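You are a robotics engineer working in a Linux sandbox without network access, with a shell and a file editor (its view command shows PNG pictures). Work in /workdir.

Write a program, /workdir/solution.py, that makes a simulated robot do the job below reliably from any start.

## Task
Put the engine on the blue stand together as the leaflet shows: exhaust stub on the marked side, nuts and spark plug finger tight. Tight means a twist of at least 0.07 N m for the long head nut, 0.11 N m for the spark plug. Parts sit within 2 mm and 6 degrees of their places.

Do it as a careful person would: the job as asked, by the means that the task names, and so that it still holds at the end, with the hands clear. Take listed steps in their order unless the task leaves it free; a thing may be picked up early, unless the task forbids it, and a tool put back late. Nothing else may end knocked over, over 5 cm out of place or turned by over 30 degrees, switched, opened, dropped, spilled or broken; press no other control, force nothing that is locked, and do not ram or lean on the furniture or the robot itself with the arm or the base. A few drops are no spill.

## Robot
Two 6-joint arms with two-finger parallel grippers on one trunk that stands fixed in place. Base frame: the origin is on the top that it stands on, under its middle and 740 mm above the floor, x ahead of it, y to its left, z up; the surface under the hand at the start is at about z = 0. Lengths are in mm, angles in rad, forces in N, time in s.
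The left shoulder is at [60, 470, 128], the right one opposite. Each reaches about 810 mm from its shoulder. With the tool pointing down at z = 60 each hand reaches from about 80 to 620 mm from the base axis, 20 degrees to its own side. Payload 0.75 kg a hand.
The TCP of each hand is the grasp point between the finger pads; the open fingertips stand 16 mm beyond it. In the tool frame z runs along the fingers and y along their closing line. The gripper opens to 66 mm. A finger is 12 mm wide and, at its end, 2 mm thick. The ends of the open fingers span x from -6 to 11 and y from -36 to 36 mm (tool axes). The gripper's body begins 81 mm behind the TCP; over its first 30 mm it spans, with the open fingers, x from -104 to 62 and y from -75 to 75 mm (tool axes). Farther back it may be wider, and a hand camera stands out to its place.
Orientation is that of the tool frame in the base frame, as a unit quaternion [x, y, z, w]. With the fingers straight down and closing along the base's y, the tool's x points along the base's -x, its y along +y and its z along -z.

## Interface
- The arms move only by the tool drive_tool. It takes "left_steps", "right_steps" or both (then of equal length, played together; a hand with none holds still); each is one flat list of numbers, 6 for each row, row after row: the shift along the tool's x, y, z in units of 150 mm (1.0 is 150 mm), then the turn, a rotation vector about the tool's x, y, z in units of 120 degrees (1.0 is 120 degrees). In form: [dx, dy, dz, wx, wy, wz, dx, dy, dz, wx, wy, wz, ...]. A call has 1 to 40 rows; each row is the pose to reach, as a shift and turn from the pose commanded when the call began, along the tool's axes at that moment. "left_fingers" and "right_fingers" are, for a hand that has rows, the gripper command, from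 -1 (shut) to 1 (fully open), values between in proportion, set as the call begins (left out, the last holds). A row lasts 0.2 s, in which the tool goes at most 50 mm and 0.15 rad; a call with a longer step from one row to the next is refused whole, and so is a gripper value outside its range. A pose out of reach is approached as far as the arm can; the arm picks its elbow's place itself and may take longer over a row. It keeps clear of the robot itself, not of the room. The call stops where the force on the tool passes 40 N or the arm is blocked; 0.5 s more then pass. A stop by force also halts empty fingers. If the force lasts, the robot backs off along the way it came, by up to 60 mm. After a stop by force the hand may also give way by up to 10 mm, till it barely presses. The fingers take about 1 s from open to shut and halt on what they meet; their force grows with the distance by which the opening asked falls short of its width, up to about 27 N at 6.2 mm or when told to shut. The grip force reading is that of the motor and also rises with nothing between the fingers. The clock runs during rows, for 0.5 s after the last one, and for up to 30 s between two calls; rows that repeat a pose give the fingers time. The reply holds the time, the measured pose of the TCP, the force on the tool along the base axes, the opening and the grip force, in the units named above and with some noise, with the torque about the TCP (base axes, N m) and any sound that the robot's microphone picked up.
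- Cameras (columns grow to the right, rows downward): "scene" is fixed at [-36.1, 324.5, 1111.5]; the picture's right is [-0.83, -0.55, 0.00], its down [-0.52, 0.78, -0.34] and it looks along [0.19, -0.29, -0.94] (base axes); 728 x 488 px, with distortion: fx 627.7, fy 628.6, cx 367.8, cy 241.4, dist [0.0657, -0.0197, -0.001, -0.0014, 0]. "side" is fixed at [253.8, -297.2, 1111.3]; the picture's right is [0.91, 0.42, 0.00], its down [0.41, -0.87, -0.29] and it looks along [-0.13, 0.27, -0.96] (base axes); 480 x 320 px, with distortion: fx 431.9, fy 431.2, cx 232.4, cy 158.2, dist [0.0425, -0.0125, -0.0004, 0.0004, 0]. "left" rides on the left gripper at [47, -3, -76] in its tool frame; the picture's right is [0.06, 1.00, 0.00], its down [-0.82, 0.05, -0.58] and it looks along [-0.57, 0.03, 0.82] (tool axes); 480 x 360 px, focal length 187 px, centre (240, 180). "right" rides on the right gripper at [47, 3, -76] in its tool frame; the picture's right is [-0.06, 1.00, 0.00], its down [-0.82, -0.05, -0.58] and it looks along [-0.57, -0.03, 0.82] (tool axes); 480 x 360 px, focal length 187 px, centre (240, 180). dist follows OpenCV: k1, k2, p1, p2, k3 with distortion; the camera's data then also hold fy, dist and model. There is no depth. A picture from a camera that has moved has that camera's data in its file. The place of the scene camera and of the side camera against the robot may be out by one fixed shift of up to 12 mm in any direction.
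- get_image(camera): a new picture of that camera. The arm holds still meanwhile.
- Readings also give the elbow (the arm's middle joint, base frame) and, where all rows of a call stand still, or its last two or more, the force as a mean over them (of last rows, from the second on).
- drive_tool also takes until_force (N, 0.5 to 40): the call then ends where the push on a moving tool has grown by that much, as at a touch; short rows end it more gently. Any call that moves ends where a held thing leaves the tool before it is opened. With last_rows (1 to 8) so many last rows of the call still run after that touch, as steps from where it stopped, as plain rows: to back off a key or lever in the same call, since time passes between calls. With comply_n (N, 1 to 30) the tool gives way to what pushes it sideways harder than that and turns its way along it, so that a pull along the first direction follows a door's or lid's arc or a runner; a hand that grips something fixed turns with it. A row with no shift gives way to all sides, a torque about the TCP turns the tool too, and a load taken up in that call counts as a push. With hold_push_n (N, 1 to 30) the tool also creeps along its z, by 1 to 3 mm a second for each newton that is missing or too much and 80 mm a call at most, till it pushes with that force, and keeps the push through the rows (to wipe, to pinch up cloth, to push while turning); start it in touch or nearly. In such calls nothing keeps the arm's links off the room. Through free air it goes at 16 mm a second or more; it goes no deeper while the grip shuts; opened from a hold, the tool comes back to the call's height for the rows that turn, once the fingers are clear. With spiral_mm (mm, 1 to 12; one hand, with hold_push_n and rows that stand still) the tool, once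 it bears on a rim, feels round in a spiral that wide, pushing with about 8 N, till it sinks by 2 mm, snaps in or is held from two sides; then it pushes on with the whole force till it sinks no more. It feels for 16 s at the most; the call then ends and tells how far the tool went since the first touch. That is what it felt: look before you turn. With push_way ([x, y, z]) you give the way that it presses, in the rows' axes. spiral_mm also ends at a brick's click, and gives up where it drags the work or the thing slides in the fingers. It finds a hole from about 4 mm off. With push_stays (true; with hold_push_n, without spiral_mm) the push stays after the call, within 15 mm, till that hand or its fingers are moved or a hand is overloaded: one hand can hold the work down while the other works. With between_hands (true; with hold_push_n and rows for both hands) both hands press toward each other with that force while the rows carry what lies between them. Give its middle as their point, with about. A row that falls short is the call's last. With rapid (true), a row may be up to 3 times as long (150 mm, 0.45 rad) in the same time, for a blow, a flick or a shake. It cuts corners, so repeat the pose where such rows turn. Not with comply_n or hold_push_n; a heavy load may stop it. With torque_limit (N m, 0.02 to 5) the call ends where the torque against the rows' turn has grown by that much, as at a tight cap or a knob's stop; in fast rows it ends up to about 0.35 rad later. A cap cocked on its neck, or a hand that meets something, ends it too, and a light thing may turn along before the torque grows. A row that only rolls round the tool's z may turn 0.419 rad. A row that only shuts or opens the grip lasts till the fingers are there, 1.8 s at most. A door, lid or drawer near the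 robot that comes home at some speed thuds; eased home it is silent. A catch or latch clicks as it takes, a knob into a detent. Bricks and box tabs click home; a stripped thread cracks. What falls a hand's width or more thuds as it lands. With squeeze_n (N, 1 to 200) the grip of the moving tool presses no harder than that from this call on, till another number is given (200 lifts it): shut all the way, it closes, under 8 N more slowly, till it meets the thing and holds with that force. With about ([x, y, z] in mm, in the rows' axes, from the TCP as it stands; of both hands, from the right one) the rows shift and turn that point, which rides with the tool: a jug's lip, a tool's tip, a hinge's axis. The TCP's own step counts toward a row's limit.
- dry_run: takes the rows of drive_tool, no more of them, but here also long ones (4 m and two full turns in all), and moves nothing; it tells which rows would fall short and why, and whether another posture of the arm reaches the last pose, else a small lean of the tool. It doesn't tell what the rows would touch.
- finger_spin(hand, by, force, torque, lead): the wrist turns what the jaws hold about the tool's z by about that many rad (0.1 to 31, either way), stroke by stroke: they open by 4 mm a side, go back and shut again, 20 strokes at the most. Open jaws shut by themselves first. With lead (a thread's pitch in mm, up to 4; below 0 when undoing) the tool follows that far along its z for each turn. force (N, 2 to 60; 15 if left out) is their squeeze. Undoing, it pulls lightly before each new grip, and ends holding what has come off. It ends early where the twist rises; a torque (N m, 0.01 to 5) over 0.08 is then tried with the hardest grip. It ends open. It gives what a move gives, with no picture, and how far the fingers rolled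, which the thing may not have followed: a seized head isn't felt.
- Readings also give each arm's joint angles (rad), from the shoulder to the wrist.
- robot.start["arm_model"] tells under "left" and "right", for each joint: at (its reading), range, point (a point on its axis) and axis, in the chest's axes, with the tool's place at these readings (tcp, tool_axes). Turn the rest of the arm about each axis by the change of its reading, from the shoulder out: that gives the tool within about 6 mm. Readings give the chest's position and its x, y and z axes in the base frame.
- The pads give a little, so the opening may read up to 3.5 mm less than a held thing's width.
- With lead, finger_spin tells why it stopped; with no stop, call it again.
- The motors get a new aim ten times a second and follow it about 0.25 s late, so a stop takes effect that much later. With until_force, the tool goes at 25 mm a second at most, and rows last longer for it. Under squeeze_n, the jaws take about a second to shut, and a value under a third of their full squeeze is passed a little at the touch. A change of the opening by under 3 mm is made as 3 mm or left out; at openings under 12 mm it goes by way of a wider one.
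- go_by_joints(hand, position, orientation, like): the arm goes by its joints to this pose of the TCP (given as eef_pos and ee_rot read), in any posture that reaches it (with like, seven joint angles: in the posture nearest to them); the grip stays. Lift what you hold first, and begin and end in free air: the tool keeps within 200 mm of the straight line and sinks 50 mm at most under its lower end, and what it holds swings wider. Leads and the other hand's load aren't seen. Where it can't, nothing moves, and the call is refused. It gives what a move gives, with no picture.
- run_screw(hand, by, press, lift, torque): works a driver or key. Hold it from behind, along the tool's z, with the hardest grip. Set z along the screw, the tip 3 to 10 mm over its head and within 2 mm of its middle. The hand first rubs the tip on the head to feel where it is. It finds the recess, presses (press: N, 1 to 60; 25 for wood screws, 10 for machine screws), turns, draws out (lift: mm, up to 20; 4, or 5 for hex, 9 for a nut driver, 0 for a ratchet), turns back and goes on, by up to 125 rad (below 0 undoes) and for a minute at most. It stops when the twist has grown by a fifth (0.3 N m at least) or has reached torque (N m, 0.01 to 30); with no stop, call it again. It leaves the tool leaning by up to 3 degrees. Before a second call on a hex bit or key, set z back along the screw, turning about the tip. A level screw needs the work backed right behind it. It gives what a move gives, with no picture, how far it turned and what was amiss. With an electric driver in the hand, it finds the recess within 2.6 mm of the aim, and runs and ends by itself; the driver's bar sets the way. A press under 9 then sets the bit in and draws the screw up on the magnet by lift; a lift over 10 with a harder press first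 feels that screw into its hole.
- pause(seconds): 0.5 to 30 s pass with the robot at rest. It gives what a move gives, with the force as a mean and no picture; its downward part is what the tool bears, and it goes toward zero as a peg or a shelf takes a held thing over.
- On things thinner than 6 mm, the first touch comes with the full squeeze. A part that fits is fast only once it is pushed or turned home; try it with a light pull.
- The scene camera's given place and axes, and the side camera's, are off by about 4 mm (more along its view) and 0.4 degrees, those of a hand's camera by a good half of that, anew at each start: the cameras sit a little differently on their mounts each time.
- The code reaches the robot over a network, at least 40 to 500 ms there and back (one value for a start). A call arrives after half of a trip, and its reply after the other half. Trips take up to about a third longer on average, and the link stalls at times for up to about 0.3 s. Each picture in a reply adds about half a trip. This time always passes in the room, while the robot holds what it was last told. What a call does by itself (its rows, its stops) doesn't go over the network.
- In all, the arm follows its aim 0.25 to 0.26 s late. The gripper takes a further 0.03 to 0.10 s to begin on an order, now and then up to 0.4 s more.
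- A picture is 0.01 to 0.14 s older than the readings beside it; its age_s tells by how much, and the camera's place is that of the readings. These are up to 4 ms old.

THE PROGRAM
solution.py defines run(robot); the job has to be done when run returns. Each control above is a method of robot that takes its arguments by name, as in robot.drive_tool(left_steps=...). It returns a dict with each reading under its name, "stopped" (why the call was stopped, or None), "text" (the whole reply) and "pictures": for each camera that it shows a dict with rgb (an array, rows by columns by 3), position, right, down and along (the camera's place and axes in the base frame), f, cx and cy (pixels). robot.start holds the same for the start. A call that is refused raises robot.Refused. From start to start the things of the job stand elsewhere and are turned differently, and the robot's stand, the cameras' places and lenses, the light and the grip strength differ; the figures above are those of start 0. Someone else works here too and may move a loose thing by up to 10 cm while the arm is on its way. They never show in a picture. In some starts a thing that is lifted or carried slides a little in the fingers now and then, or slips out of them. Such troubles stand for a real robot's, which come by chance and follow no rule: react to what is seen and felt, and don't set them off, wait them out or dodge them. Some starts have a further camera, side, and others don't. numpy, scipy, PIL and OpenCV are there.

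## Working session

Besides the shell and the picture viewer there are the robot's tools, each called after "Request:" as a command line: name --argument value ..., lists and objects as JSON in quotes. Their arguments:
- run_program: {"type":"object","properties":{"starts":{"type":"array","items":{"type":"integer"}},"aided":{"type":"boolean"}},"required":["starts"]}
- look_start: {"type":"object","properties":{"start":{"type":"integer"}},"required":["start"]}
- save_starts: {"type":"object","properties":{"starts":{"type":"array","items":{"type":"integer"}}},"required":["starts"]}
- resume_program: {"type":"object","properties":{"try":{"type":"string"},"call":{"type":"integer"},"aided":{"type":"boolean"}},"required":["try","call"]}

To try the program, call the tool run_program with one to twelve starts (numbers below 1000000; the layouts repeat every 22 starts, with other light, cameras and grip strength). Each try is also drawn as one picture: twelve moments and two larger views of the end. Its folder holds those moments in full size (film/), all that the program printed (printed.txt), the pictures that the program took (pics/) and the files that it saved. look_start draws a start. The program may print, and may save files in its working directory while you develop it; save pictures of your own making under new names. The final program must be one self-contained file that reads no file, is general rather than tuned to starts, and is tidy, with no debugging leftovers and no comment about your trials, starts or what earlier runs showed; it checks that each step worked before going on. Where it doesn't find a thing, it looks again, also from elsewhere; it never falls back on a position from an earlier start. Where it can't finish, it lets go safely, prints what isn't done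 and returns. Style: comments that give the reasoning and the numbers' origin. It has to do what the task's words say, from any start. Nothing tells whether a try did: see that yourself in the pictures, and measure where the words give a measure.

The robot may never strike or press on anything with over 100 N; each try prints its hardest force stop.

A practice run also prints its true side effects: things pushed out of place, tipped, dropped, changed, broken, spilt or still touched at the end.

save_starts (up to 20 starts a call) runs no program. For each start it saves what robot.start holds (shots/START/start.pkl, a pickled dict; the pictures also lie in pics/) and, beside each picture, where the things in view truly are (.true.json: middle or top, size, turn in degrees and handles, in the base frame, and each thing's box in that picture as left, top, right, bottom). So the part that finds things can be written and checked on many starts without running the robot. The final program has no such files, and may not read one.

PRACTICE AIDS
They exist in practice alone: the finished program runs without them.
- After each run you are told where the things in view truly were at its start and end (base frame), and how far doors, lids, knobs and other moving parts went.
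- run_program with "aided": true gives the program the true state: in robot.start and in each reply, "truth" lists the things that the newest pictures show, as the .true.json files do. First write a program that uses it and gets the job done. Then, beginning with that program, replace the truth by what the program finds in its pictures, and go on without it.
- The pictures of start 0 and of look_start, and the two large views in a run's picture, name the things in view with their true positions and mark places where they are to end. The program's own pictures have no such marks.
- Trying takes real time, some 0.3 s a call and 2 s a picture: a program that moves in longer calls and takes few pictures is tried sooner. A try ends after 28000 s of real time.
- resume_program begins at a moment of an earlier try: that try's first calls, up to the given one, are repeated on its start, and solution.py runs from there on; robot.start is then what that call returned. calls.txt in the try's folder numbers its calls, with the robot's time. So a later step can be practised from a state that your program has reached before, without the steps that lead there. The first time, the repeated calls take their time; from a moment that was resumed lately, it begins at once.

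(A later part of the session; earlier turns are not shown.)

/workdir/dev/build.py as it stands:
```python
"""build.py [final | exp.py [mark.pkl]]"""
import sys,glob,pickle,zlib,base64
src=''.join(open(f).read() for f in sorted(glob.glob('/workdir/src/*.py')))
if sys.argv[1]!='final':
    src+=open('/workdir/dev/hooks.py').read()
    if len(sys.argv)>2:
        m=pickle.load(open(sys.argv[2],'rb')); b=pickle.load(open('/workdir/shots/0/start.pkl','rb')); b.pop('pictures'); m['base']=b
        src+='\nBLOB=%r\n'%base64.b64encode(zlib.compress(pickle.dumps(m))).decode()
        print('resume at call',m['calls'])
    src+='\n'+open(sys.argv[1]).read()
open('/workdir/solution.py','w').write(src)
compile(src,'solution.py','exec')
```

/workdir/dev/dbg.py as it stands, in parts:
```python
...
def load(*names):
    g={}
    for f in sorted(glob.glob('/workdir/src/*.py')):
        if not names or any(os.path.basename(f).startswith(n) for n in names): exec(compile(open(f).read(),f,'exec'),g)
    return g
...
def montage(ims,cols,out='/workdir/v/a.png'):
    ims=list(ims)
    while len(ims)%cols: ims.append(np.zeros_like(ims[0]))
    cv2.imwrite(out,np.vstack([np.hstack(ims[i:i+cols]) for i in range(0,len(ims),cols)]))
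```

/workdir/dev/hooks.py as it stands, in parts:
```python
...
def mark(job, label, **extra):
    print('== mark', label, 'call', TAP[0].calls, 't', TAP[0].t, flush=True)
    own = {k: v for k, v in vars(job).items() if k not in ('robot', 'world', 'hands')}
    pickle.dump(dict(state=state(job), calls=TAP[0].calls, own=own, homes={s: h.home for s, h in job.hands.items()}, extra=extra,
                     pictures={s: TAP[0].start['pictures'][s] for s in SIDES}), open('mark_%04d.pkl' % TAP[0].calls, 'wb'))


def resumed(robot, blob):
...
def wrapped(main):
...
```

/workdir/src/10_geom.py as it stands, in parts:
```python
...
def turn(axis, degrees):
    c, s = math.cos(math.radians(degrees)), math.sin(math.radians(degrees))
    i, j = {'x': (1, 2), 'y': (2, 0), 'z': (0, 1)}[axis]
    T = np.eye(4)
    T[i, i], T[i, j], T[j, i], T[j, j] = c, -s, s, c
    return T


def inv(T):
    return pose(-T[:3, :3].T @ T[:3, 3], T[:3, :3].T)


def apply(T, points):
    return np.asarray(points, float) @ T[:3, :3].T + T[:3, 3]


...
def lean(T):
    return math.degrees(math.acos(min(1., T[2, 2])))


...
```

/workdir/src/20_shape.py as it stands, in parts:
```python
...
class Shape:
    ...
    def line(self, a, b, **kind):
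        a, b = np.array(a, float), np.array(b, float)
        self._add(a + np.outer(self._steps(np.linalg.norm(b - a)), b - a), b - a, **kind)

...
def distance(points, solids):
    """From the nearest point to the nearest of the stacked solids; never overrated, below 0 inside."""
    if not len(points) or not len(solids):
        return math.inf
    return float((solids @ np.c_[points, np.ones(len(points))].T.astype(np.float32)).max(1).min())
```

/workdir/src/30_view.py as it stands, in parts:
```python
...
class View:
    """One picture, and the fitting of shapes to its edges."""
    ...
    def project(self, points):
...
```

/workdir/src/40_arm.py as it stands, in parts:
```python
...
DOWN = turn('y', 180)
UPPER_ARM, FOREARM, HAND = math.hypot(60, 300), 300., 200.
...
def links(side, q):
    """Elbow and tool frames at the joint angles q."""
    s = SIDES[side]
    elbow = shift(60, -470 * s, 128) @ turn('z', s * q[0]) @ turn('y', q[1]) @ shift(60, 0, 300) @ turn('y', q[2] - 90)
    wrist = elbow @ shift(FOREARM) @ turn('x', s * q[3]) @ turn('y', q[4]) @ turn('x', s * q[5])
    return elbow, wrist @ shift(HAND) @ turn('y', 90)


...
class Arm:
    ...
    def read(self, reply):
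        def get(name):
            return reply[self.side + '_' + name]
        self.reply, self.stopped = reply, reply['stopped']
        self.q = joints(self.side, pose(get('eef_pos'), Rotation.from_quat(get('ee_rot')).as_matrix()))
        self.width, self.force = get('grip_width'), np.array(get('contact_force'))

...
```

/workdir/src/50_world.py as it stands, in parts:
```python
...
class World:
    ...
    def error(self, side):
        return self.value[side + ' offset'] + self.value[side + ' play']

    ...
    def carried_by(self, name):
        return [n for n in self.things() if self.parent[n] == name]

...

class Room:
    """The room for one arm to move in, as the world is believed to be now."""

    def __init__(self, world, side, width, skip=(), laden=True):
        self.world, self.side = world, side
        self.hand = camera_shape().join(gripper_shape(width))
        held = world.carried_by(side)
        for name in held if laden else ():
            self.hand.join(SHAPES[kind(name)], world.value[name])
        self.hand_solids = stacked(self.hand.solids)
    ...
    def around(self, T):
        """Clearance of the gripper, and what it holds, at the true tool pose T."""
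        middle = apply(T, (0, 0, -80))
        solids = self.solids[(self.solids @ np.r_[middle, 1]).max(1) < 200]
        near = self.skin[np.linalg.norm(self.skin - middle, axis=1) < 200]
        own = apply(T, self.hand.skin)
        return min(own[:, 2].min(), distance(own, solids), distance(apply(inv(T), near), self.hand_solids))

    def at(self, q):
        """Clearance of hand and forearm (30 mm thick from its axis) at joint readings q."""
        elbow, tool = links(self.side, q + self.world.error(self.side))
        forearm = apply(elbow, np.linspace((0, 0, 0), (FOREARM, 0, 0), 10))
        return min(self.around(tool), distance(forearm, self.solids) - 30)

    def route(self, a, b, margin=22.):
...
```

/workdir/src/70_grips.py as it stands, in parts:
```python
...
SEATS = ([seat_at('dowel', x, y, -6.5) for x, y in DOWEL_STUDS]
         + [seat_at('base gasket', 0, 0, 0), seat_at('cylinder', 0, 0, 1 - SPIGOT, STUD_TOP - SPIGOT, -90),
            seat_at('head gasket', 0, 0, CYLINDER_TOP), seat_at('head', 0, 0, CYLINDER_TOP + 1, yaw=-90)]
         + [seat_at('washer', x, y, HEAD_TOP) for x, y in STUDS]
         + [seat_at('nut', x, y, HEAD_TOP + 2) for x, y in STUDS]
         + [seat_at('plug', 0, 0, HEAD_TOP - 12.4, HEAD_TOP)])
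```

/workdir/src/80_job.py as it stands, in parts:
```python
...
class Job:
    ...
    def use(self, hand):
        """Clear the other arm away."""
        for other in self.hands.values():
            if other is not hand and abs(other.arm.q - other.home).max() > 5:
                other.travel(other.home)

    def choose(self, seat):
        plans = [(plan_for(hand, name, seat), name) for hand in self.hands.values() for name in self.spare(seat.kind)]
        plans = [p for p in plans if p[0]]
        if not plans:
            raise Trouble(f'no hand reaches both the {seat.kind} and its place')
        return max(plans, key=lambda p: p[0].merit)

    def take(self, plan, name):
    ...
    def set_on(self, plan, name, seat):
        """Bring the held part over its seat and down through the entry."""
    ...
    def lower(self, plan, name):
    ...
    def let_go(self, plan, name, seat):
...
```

View /workdir/start0/pics/000_scene.png

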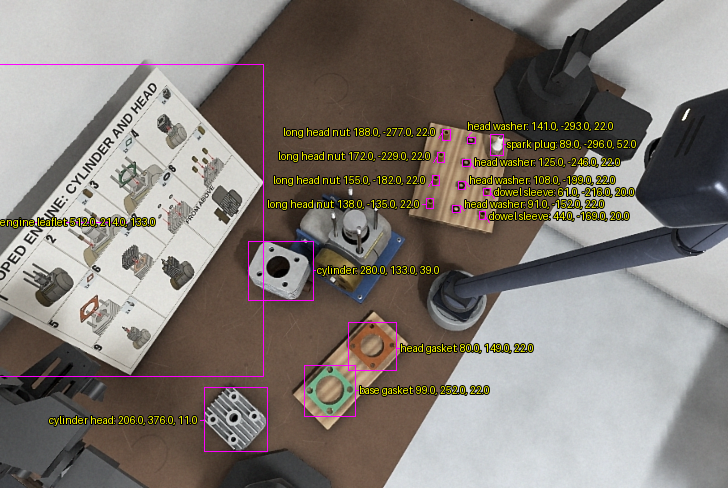

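```bash
cd /workdir; ls runs/014_start22 runs/014_start22/film; tail -n 40 runs/014_start22/printed.txt; cat runs/014_start22/calls.txt | tail -n 8; cat dev/dbg.py; cat dev/lay.py
```

```text
runs/014_start22:
calls.pkl
calls.txt
film
film.png
looks.pkl
mark_0016.pkl
pics
printed.txt
solution.py

runs/014_start22/film:
00_0s.png
01_35s.png
02_41s.png
03_41s.png
04_51s.png
05_59s.png
06_64s.png
07_70s.png
08_77s.png
09_77s.png
10_85s.png
11_85s.png
   #0 see s head 0.70 moved [ 0.62  0.51  0.53 -0.01  0.06 -0.05]
leaflet 0.67 [524. 216.  -0.] -86
   #0 see s leaflet 0.67 moved [ 0.01 -0.1  -0.03  0.    0.02 -0.01]
   #0 see s leaflet 0.55 moved [ 0.2  -0.05 -0.24 -0.02 -0.01 -0.05]
   #2 t36 l n22 by [ -70.28 -409.72   -4.43] miss [ 0.38 -1.78 -2.37] dq [-0.04  0.55 -0.36  0.27  0.16  0.08] F [-2.4  2.  -2.1]
   #3 see l crankcase 0.78 moved [-5.51  1.79 -2.43  1.27  0.3   2.82]
   #4 t40 l n7 by [-14.67  41.13 -82.11] miss [1.77 2.17 1.51] dq [-0.25 -0.21 -0.25 -0.63  0.38  0.2 ] F [ 1.8 -3.6  0.7]
   #5 see l crankcase 0.78 moved [ 0.09  1.09 -1.18  0.1   0.14  0.26]
   #6 t45 l n15 by [ -7.9  -81.15  -1.53] miss [-1.4  -0.85 -2.87] dq [-0.03  0.27  0.26  0.64 -0.03  0.16] F [-2.7  6.3 -3.6]
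   #7 see l crankcase 0.82 moved [-0.32  0.03 -0.26  0.06  0.07  0.03]
   #9 t54 l n32 by [ 92.1 450.2  91.8] miss [-0.4 -0.7  1.5] dq [ 0.36 -0.45  0.08 -0.26 -0.43 -0.54] F [ 1.5 -0.4  2.3]
   #10 t59 r n18 by [-59.94 304.54 -16.92] miss [-0.26  1.86 -5.68] dq [ 0.12  0.36  0.54 -0.04 -0.19  0.06] F [-1.9 -5.4 -2.9]
   #11 see r crankcase 0.77 moved [-16.79  13.53   6.61   2.75   0.8    2.97]
   #12 t64 r n9 by [ 16.07  12.29 -48.94] miss [ 3.33  0.11 -4.16] dq [-0.29  0.52 -0.08 -0.08  0.08  0.12] F [4.3 5.7 3.1]
   #13 see r crankcase 0.76 moved [ 1.27  0.71 -0.39  0.4  -0.09 -0.23]
   #15 t73 r n32 by [ -2.29  -5.58 -31.73] miss [ 0.49 -0.42  0.53] dq [-0.09 -0.14  0.14  0.04 -0.11 -0.56] F [3.  2.8 1.1]
   #16 see r crankcase 0.84 moved [-0.37  1.04  0.13  0.23 -0.04 -0.12]
== mark dowel call 16 t 72.8
plan dowel 1 right 57.3 0.7367574679021527 25.000000000000004 -0.42261826174069955
   #17 t77 r fingers 19.4 -> 19.7 force 0.0 moved [-0.4 -0.  -0.8]
   #19 drive_tool: {} stopped in row 11 (right hand): the arm was blocked (upper arm on something outside); the commanded pose is now the measured one | time_s: 84.6 right joints allow a turn about the tool's z of: [4.014, -2.094] the right upper arm leant on something, up to 35 N hardest press of base, trunk or arm so far: 35 N stops so far: 1 stopped in row 11 (right hand): the arm was blocked (upper arm on something outside); the commanded pose is now the measured one
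   #19 t85 r n35 by [-170.73 -204.3  -167.16] miss [ 15.93  26.3  121.66] dq [ -1.34  -3.4  -22.56  -8.11  23.54  32.77] F [ 0.1 -0.9 -1.1]
Traceback (most recent call last):
  File "solution.py", line 1347, in run
    main(TAP[0])
    ~~~~^^^^^^^^
  File "solution.py", line 1367, in main
    job.take(plan, name)
    ~~~~~~~~^^^^^^^^^^^^
  File "solution.py", line 1177, in take
    hand.go(shift(0, 0, 45) @ world.where(name) @ plan.hold)
    ~~~~~~~^^^^^^^^^^^^^^^^^^^^^^^^^^^^^^^^^^^^^^^^^^^^^^^^^
  File "solution.py", line 954, in go
    self.travel(self.reading(T), **options)
    ~~~~~~~~~~~^^^^^^^^^^^^^^^^^^^^^^^^^^^^
  File "solution.py", line 951, in travel
    raise Trouble(f'the {self.side} arm was stopped: {self.arm.stopped}')
<run_path>.Trouble: the right arm was stopped: stopped in row 11 (right hand): the arm was blocked (upper arm on something outside); the commanded pose is now the measured one

calls 19 robot s 84.6 real s 139 cpu 65
12 64.0 s drive_tool
13 64.2 s get_image
14 69.5 s drive_tool
15 72.8 s drive_tool
16 73.1 s get_image
17 76.9 s drive_tool
18 81.8 s drive_tool
19 84.6 s drive_tool
import pickle,glob,os,sys
def load(*names):
    g={}
    for f in sorted(glob.glob('/workdir/src/*.py')):
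        if not names or any(os.path.basename(f).startswith(n) for n in names): exec(compile(open(f).read(),f,'exec'),g)
    return g
import numpy as np,cv2
def overlay(view,items,sc=4,box=None,pad=12,size=None,label=''):
    pts=[view.sight(s,T,c)[1] for s,T,c in items]
    al=np.vstack(pts) if len(pts) and sum(map(len,pts)) else np.array([[150,0],[330,200]])
    if box is None:
        lo,hi=al.min(0)-pad,al.max(0)+pad; c=(lo+hi)/2; h=(hi-lo).max()/2
        box=(c[0]-h,c[1]-h,c[0]+h,c[1]+h)
    if size: sc=size/(box[2]-box[0])
    M=np.array([[sc,0,-box[0]*sc],[0,sc,-box[1]*sc]],float)
    im=cv2.warpAffine(np.ascontiguousarray(view.rgb[:,:,::-1]),M,(int(round((box[2]-box[0])*sc)),int(round((box[3]-box[1])*sc))),flags=cv2.INTER_CUBIC)
    for k,p in enumerate(pts):
        for u in p@M[:,:2].T+M[:,2]: cv2.circle(im,(int(u[0]*16),int(u[1]*16)),14,[(0,0,255),(0,255,0),(255,255,0),(255,0,255)][k%4],-1,cv2.LINE_AA,4)
    cv2.putText(im,str(label),(4,16),0,.5,(0,255,255),1,cv2.LINE_AA)
    return im
def montage(ims,cols,out='/workdir/v/a.png'):
    ims=list(ims)
    while len(ims)%cols: ims.append(np.zeros_like(ims[0]))
    cv2.imwrite(out,np.vstack([np.hstack(ims[i:i+cols]) for i in range(0,len(ims),cols)]))
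import json,glob,pickle
for i in range(22):
    T={}
    for f in glob.glob(f'/workdir/shots/{i}/pics/*.true.json'):
        for t in json.load(open(f))['things']: T.setdefault(t['name'],{})[tuple(t['centre'])]=t
    s=pickle.load(open(f'/workdir/shots/{i}/start.pkl','rb'))
    def g(n): 
        return ' '.join('%4.0f,%4.0f/%4.0f'%(t['centre'][0],t['centre'][1],t['yaw']) for t in T.get(n,{}).values())
    print(i,'side' in s['pictures'],'|cyl',g('cylinder'),'|head',g('cylinder head'),'|bg',g('base gasket'),'|hg',g('head gasket'),'|plug',g('spark plug'),'|dow',g('dowel sleeve'),'|leaf',g('engine leaflet'), [round(x) for x in s['pictures']['scene']['position']])
```

```bash
cd /workdir; python3 - <<'E'
import cv2,numpy as np
ims=[cv2.resize(cv2.imread(f'shots/{i}/pics/000_scene.png'),(485,325)) for i in range(22)]
ims+= [ims[0]*0]*2
for k in range(2):
    m=np.vstack([np.hstack(ims[12*k+4*r:12*k+4*r+4]) for r in range(3)])
    cv2.imwrite(f'v/sc{k}.png',m)
E
ls shots/0 shots/0/pics
```

```text
shots/0:
pics
start.pkl

shots/0/pics:
000_left.json
000_left.png
000_left.true.json
000_right.json
000_right.png
000_right.true.json
000_scene.json
000_scene.png
000_scene.true.json
000_side.json
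000_side.png
000_side.true.json
```

View /workdir/v/sc0.png

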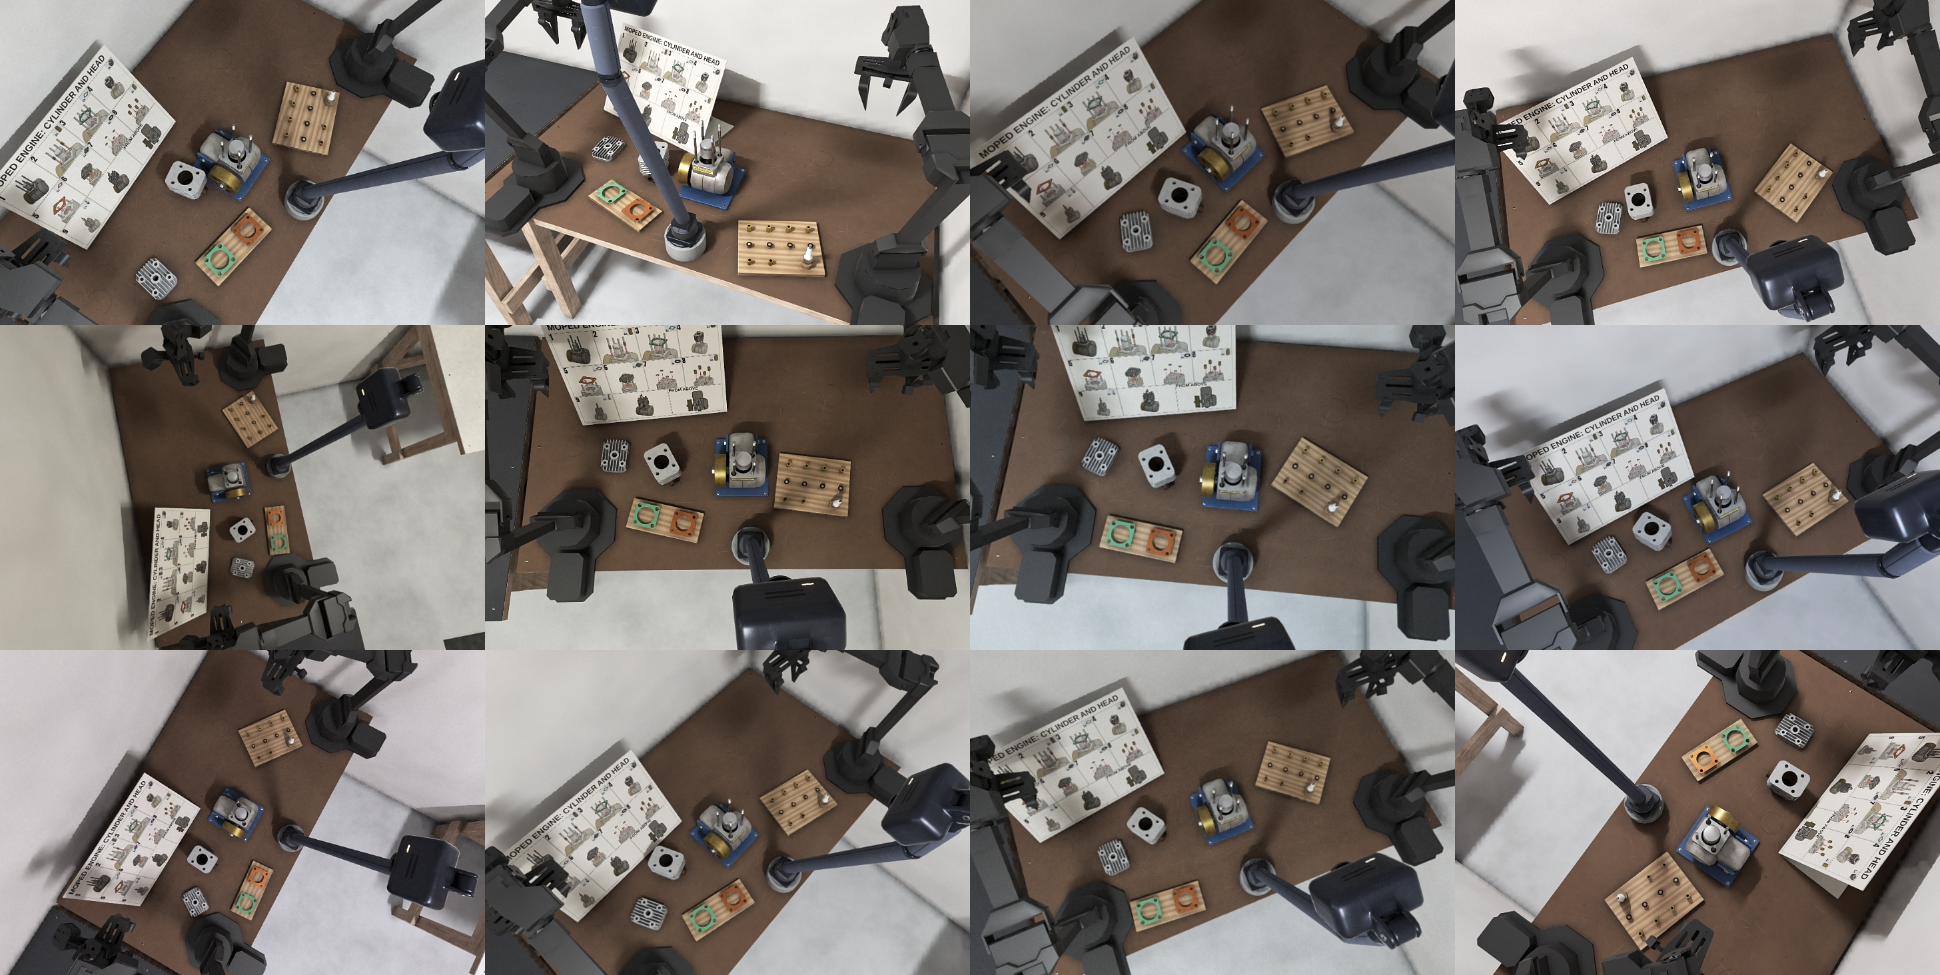

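View /workdir/runs/014_start22/film/11_85s.png

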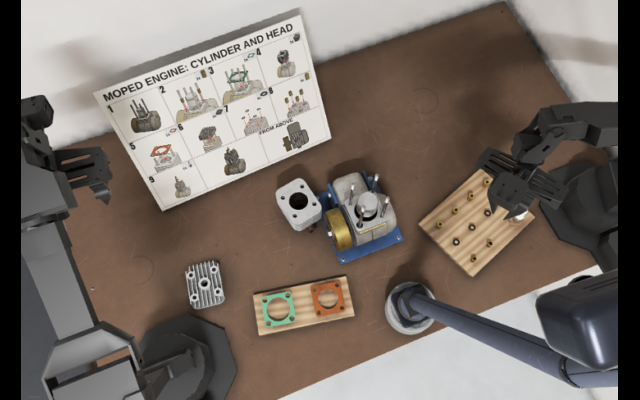

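```bash
cd /workdir/dev; cat > rect.py <<'E'
from dbg import *
globals().update(load('1','2','3'))
ims=[]
for i in range(22):
    s=pickle.load(open(f'/workdir/shots/{i}/start.pkl','rb')); v=View(s['pictures']['scene'])
    X,Y=np.meshgrid(np.arange(750,-200,-4.),np.arange(750,-750,-4.),indexing='ij')
    P=np.c_[X.ravel(),Y.ravel(),0*X.ravel()]
    uv=v.project(apply(inv(v.place),P)).reshape(*X.shape,2).astype(np.float32)
    im=cv2.remap(np.ascontiguousarray(v.rgb[:,:,::-1]),uv[...,0],uv[...,1],cv2.INTER_LINEAR)
    for y in (-600,600): cv2.line(im,(int((750-y)/4),0),(int((750-y)/4),300),(0,0,255))
    cv2.line(im,(0,int((750-600)/4)),(400,int((750-600)/4)),(0,0,255))
    cv2.putText(im,str(i),(4,16),0,.5,(0,255,255),1)
    ims.append(im)
montage(ims,5)
E
python3 rect.py; python3 - <<'E'
import pickle,numpy as np
s=pickle.load(open('/workdir/shots/0/start.pkl','rb'))
print(s['arm_model']['right'])
print(s['text'][:3000])
E
```

```text
{'at': [0.13631, -0.36285, 0.0, 1.62106, 0.0007, 1.89927, 0.13579], 'range': [[-3.05433, 3.05433], [-1.81514, 1.22173], [0.0, 0.0], [0.03491, 3.10669], [-3.05433, 3.05433], [-1.8326, 2.19911], [-3.05433, 3.05433]], 'point': [[60.0, -470.0, -48.0], [60.0, -470.0, 0.0], [60.0, -470.0, 0.0], [9.6, -476.9, 301.6], [198.2, -451.0, 363.2], [292.4, -438.1, 393.9], [290.8, -438.3, 289.2]], 'axis': [[0.0, 0.0, 1.0], [-0.136, 0.9907, 0.0], [0.0, 0.0, 0.0], [-0.136, 0.9907, 0.0], [0.9427, 0.1294, 0.3076], [-0.1362, 0.9907, 0.0006], [-0.0158, -0.0016, -0.9999]], 'slides': [False, False, False, False, False, False, False], 'tcp': [289.4, -438.4, 194.2], 'tool_axes': [[-0.9999, -0.0001, 0.015], [-0.0001, 1.0, -0.0016], [-0.015, -0.0016, -0.9999]]}
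time_s: 0.0
left_eef_pos: [299.8, 469.3, 323.6]
left_ee_rot: [0.001, 1.0, 0.002, -0.01]
left_contact_force: [-1.1, -0.3, -0.2]
left_torque: [0.01, -0.01, -0.02]
left_grip_width: 65.9
left_grasp_force: 0.0
left_joint angles: [0.005, -0.333, 0.0, 1.59, -0.003, 1.902, 0.002]
left_elbow: [18.0, 469.9, 431.0]
right_eef_pos: [289.6, -438.2, 322.3]
right_ee_rot: [0.0, 1.0, -0.001, -0.008]
right_contact_force: [-0.5, 0.5, 0.2]
right_torque: [0.0, -0.03, -0.02]
right_grip_width: 65.9
right_grasp_force: 0.1
right_joint angles: [0.136, -0.363, 0.0, 1.621, 0.0, 1.899, 0.136]
right_elbow: [10.0, -477.1, 429.9]
chest position: [0.1, 0.0, 127.9]
chest axes: [[1.0, 0.0004, 0.0], [-0.0004, 1.0, 0.0], [0.0, 0.0, 1.0]]
```

View /workdir/v/a.png

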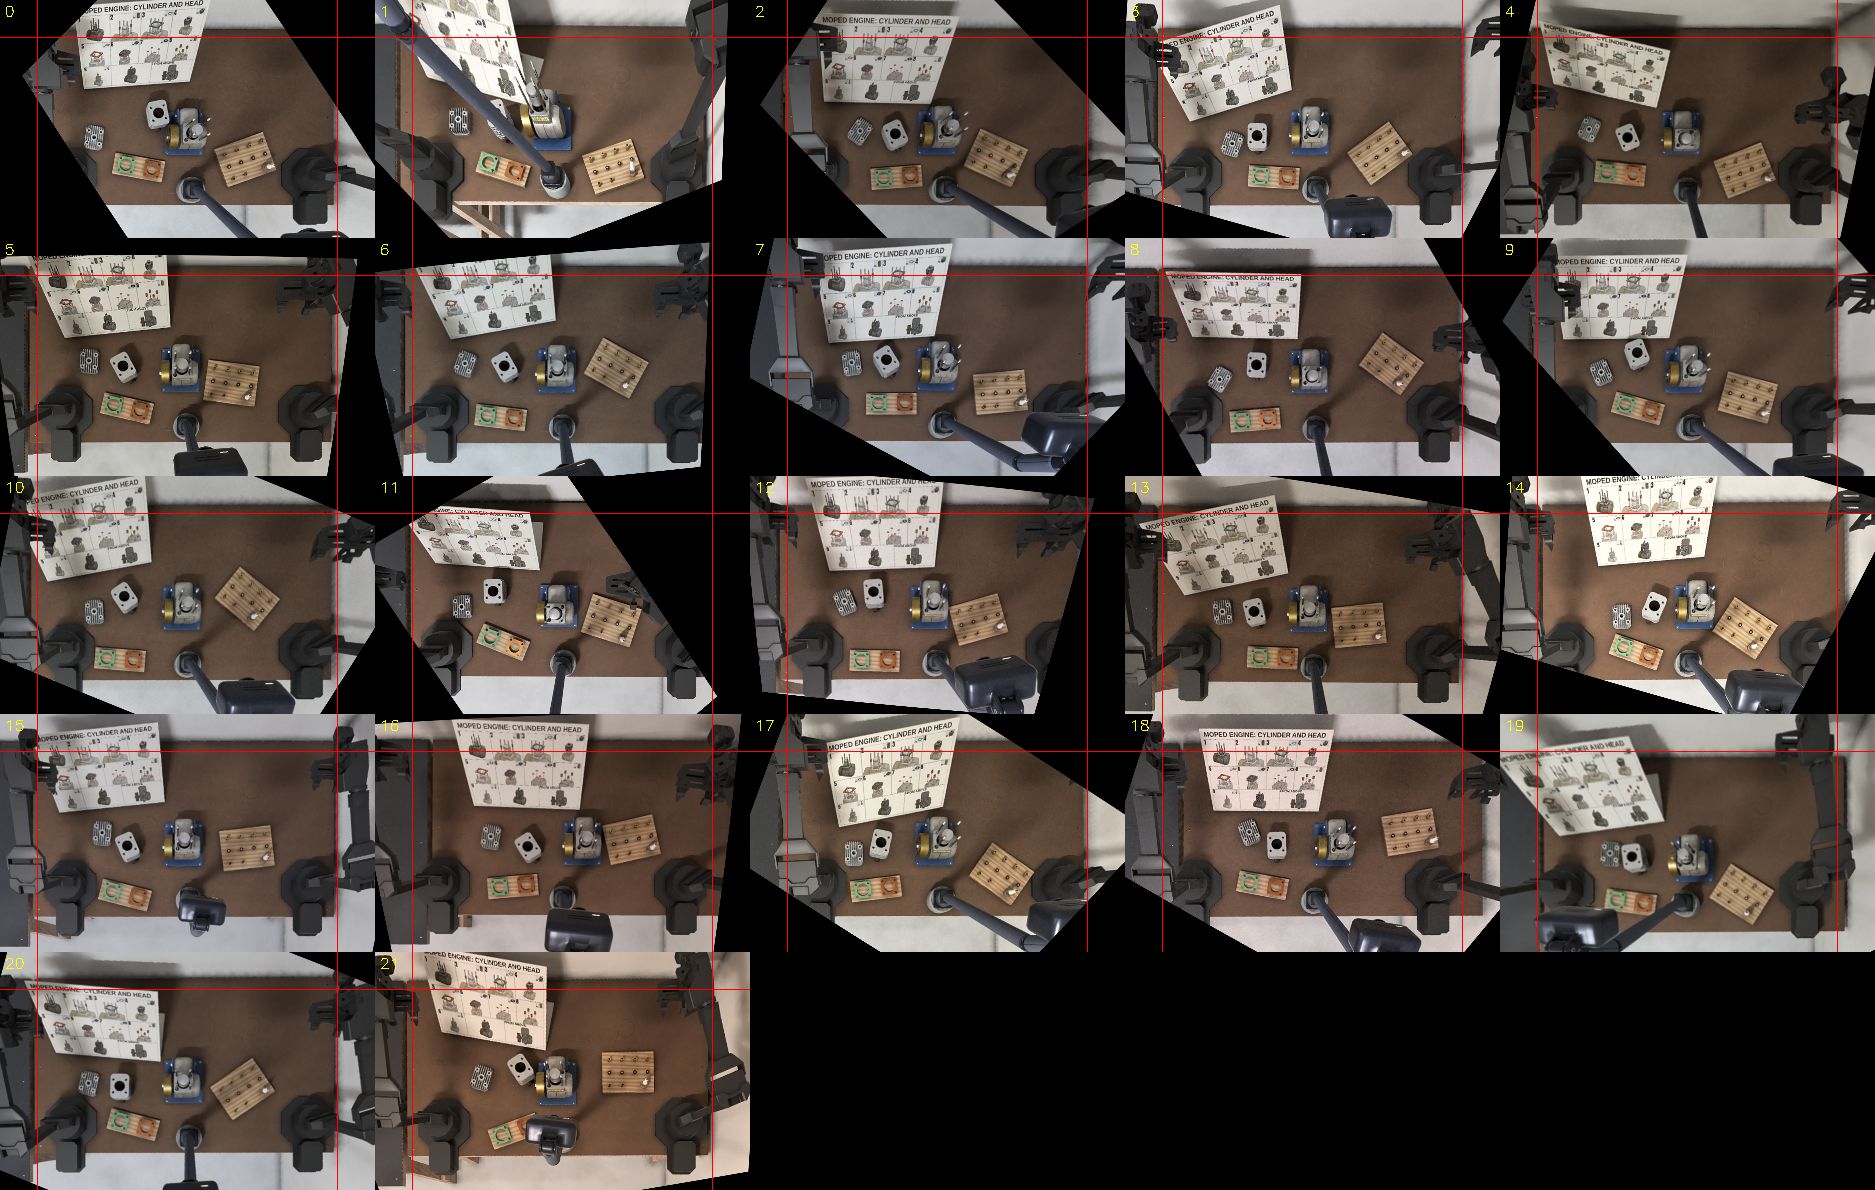

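```bash
cd /workdir; python3 - <<'E'
import re
p='src/50_world.py'; s=open(p).read()
s=s.replace('''        return min(own[:, 2].min(), distance(own, solids), distance(apply(inv(T), near), self.hand_solids))
''','''        walls = min(own[:, 2].min(), own[:, 1].min() - RIGHT_WALL, BACK_WALL - own[:, 0].max())
        return min(walls, distance(own, solids), distance(apply(inv(T), near), self.hand_solids))
''')
s=s.replace('''        """Clearance of hand and forearm (30 mm thick from its axis) at joint readings q."""
        elbow, tool = links(self.side, q + self.world.error(self.side))
        forearm = apply(elbow, np.linspace((0, 0, 0), (FOREARM, 0, 0), 10))
        return min(self.around(tool), distance(forearm, self.solids) - 30)
''','''        """Clearance of the hand, the forearm (30 mm from its axis) and the upper arm's knee (25 mm) at joint readings q."""
        q = q + self.world.error(self.side)
        elbow, tool = links(self.side, q)
        forearm = apply(elbow, np.linspace((0, 0, 0), (FOREARM, 0, 0), 10))
        knee = apply(elbow @ turn('y', 90 - q[2]), (-60, 0, 0))
        return min(self.around(tool), distance(forearm, self.solids) - 30, knee[1] - 25 - RIGHT_WALL)
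''')
s=s.replace('''class Room:
''','''# The bench stands in a corner of the room, and the robot may stand at its very end: keep 10 mm off the
# nearest that the walls can then be.
RIGHT_WALL, BACK_WALL = -590., 570.


class Room:
''')
open(p,'w').write(s)
E
cat > dev/x4.py <<'E'
def main(robot):
    job, extra = resumed(robot, BLOB)
    done = len(job.world.carried_by('crankcase'))
    for seat in SEATS[done:UPTO]:
        mark(job, seat.kind)
        plan, name = job.choose(seat)
        print('plan', name, plan.hand.side, plan.drop, plan.merit, lean(plan.hold @ DOWN), plan.hold[2, 0])
        job.use(plan.hand)
        job.take(plan, name)
        mark(job, 'taken', plan=(plan.hand.side, plan.hold, plan.place, plan.drop), name=name)
        job.set_on(plan, name, seat)
        job.lower(plan, name)
        job.let_go(plan, name, seat)
    mark(job, 'end')
UPTO = 3
run = wrapped(main)
E
python3 dev/build.py dev/x4.py runs/014_start22/mark_0016.pkl
```

```text
resume at call 16
```

Request:
resume_program --try "014_start22" --call 16

```text
start 22: the program ran to its end; ended at 227 s after 94 calls; force stops 0; side effects: none; picture: runs/015_start22/film.png
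truly, at the start (base frame, mm): dowel sleeve middle [44.0, -169.0, 20.0], turned -70.0 degrees; dowel sleeve middle [61.0, -216.0, 20.0], turned -70.0 degrees; base gasket middle [99.0, 252.0, 22.0], turned -100.0 degrees; cylinder middle [280.0, 133.0, 39.0], turned -79.0 degrees; head gasket middle [80.0, 149.0, 22.0], turned -100.0 degrees; cylinder head middle [206.0, 376.0, 11.0], turned -98.0 degrees; head washer middle [91.0, -152.0, 22.0], turned -70.0 degrees; head washer middle [108.0, -199.0, 22.0], turned -70.0 degrees; head washer middle [125.0, -246.0, 22.0], turned -70.0 degrees; head washer middle [141.0, -293.0, 22.0], turned -70.0 degrees; long head nut middle [138.0, -135.0, 22.0], turned -70.0 degrees; long head nut middle [155.0, -182.0, 22.0], turned -70.0 degrees; long head nut middle [172.0, -229.0, 22.0], turned -70.0 degrees; long head nut middle [188.0, -277.0, 22.0], turned -70.0 degrees; spark plug middle [89.0, -296.0, 52.0], turned -70.0 degrees; engine parts board middle [121.0, -221.0, 14.0], turned -70.0 degrees
truly, at the end (base frame, mm): base gasket middle [199.0, 19.0, 119.0], turned 1.0 degrees; cylinder middle [280.0, 133.0, 39.0], turned -79.0 degrees; head gasket middle [80.0, 149.0, 22.0], turned -100.0 degrees; cylinder head middle [206.0, 376.0, 11.0], turned -98.0 degrees; head washer middle [91.0, -152.0, 22.0], turned -70.0 degrees; head washer middle [108.0, -199.0, 22.0], turned -70.0 degrees; head washer middle [125.0, -246.0, 22.0], turned -70.0 degrees; head washer middle [141.0, -293.0, 22.0], turned -70.0 degrees; long head nut middle [138.0, -135.0, 22.0], turned -70.0 degrees; long head nut middle [155.0, -182.0, 22.0], turned -70.0 degrees; long head nut middle [172.0, -229.0, 22.0], turned -70.0 degrees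; long head nut middle [189.0, -276.0, 22.0], turned -70.0 degrees; spark plug middle [89.0, -296.0, 52.0], turned -70.0 degrees; gasket rest middle [89.0, 201.0, 11.0], turned -100.0 degrees; engine parts board middle [121.0, -221.0, 14.0], turned -70.0 degrees; engine leaflet middle [512.0, 214.0, 133.0], turned -86.0 degrees
 0.2   0.08]
   #95 see l base gasket 0.87 moved [-0.11  0.32 -0.05 -0.41  0.03  0.08]
   #96 t207 l n1 by [-1.77  0.45 -4.31] miss [-0.23 -0.05 -1.49] dq [-0.13  0.01  0.3   0.42 -0.28 -0.34] F [ 1.7 -3.7  0.9]
   #97 t209 l n3 by [ 0.2   0.09 -5.01] miss [-0.5  -0.09 -0.19] dq [ 0.1  -0.13  0.24 -0.08 -0.31  0.03] F [ 1.8 -3.4  0.2]
   #98 see l crankcase 0.54 moved [-0.45 -0.45 -0.02 -0.05  0.05 -0.04]
   #98 see l base gasket 0.85 moved [-0.01 -0.03 -0.03  0.05 -0.08  0.03]
over [ -0.1    0.44 106.14] 0.24534234624421417
   #99 t213 l n11 by [ 0.17 -0.12 -9.21] miss [-0.97 -0.18  1.41] dq [ 0.06 -0.15 -0.02  0.15 -0.02 -0.12] F [ 0.  -0.6  1.8]
   #100 see l crankcase 0.57 moved [-0.1  -0.12  0.03 -0.01  0.01 -0.03]
   #100 see l base gasket 0.86 moved [ 0.02 -0.02 -0.02  0.01  0.02 -0.  ]
after [-0.9  -0.03 -4.63] 0.21459987783068063 [ 0.  -0.6  1.8]
   #101 t217 l n7 by [  0.75   0.34 -29.95] miss [1.55 0.66 2.75] dq [-0.13 -0.27 -0.14 -0.23  0.13  0.25] F [0.3 0.1 2.2]
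   #102 see l crankcase 0.69 moved [-0.21 -0.04 -0.09  0.02  0.03 -0.02]
   #102 see l base gasket 0.84 moved [ 0.04 -0.02 -0.1   0.21 -0.11 -0.07]
lower 68.17191436742647 [ 1.74  0.93 71.  ] 0.2957998020815946 [0.3 0.1 2.2]
   #103 t220 l n3 by [ -1.67  -0.56 -12.05] miss [1.87 0.06 3.45] dq [-0.2  -0.3  -0.17 -0.07 -0.01 -0.17] F [ 3.3 -0.1  2.5]
   #104 see l crankcase 0.71 moved [ 0.25  0.09 -0.28  0.06 -0.    0.02]
   #104 see l base gasket 0.84 moved [ 0.01 -0.03 -0.11 -0.07 -0.07  0.02]
lower 58.8 [ 1.66  0.08 62.63] 0.657119419372813 [ 3.3 -0.1  2.5]
   #105 t222 l n1 by [-1.56  0.01 -3.55] miss [1.56 1.19 0.85] dq [-0.13 -0.21  0.1  -0.3   0.02  0.37] F [ 2.5 -0.9  1.6]
   #106 see l crankcase 0.72 moved [-0.15 -0.03 -0.1   0.    0.03  0.01]
   #106 see l base gasket 0.85 moved [ 0.04  0.01 -0.07 -0.26  0.04 -0.03]
lower 58.8 [ 1.83  1.57 59.72] 0.28977782099988847 [ 2.5 -0.9  1.6]
   #107 t224 l fingers 17.9 -> 17.5 force 0.1 moved [-3.4 -0.2 -0.2]
   #108 see l crankcase 0.81 moved [-0.06 -0.11  0.15 -0.03  0.   -0.01]
   #108 see l base gasket 0.00 moved [0. 0. 0. 0. 0. 0.]
let go [0. 0. 0.] 3.306651113363206e-06
   #109 t227 l n7 by [ 0.35 -0.41 61.95] miss [-1.55  1.21 -2.35] dq [ 0.08 -0.01  0.35  0.16  0.15 -0.09] F [ 0.5 -0.1 -2.2]
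   #110 see l crankcase 0.77 moved [-0.88 -0.04 -0.23  0.02  0.12 -0.05]
   #110 see l base gasket 0.00 moved [0. 0. 0. 0. 0. 0.]
clear [0. 0. 0.] 3.078324659199975e-06
== mark end call 110 t 227.0
calls 110 robot s 227.0 real s 245 cpu 26
```

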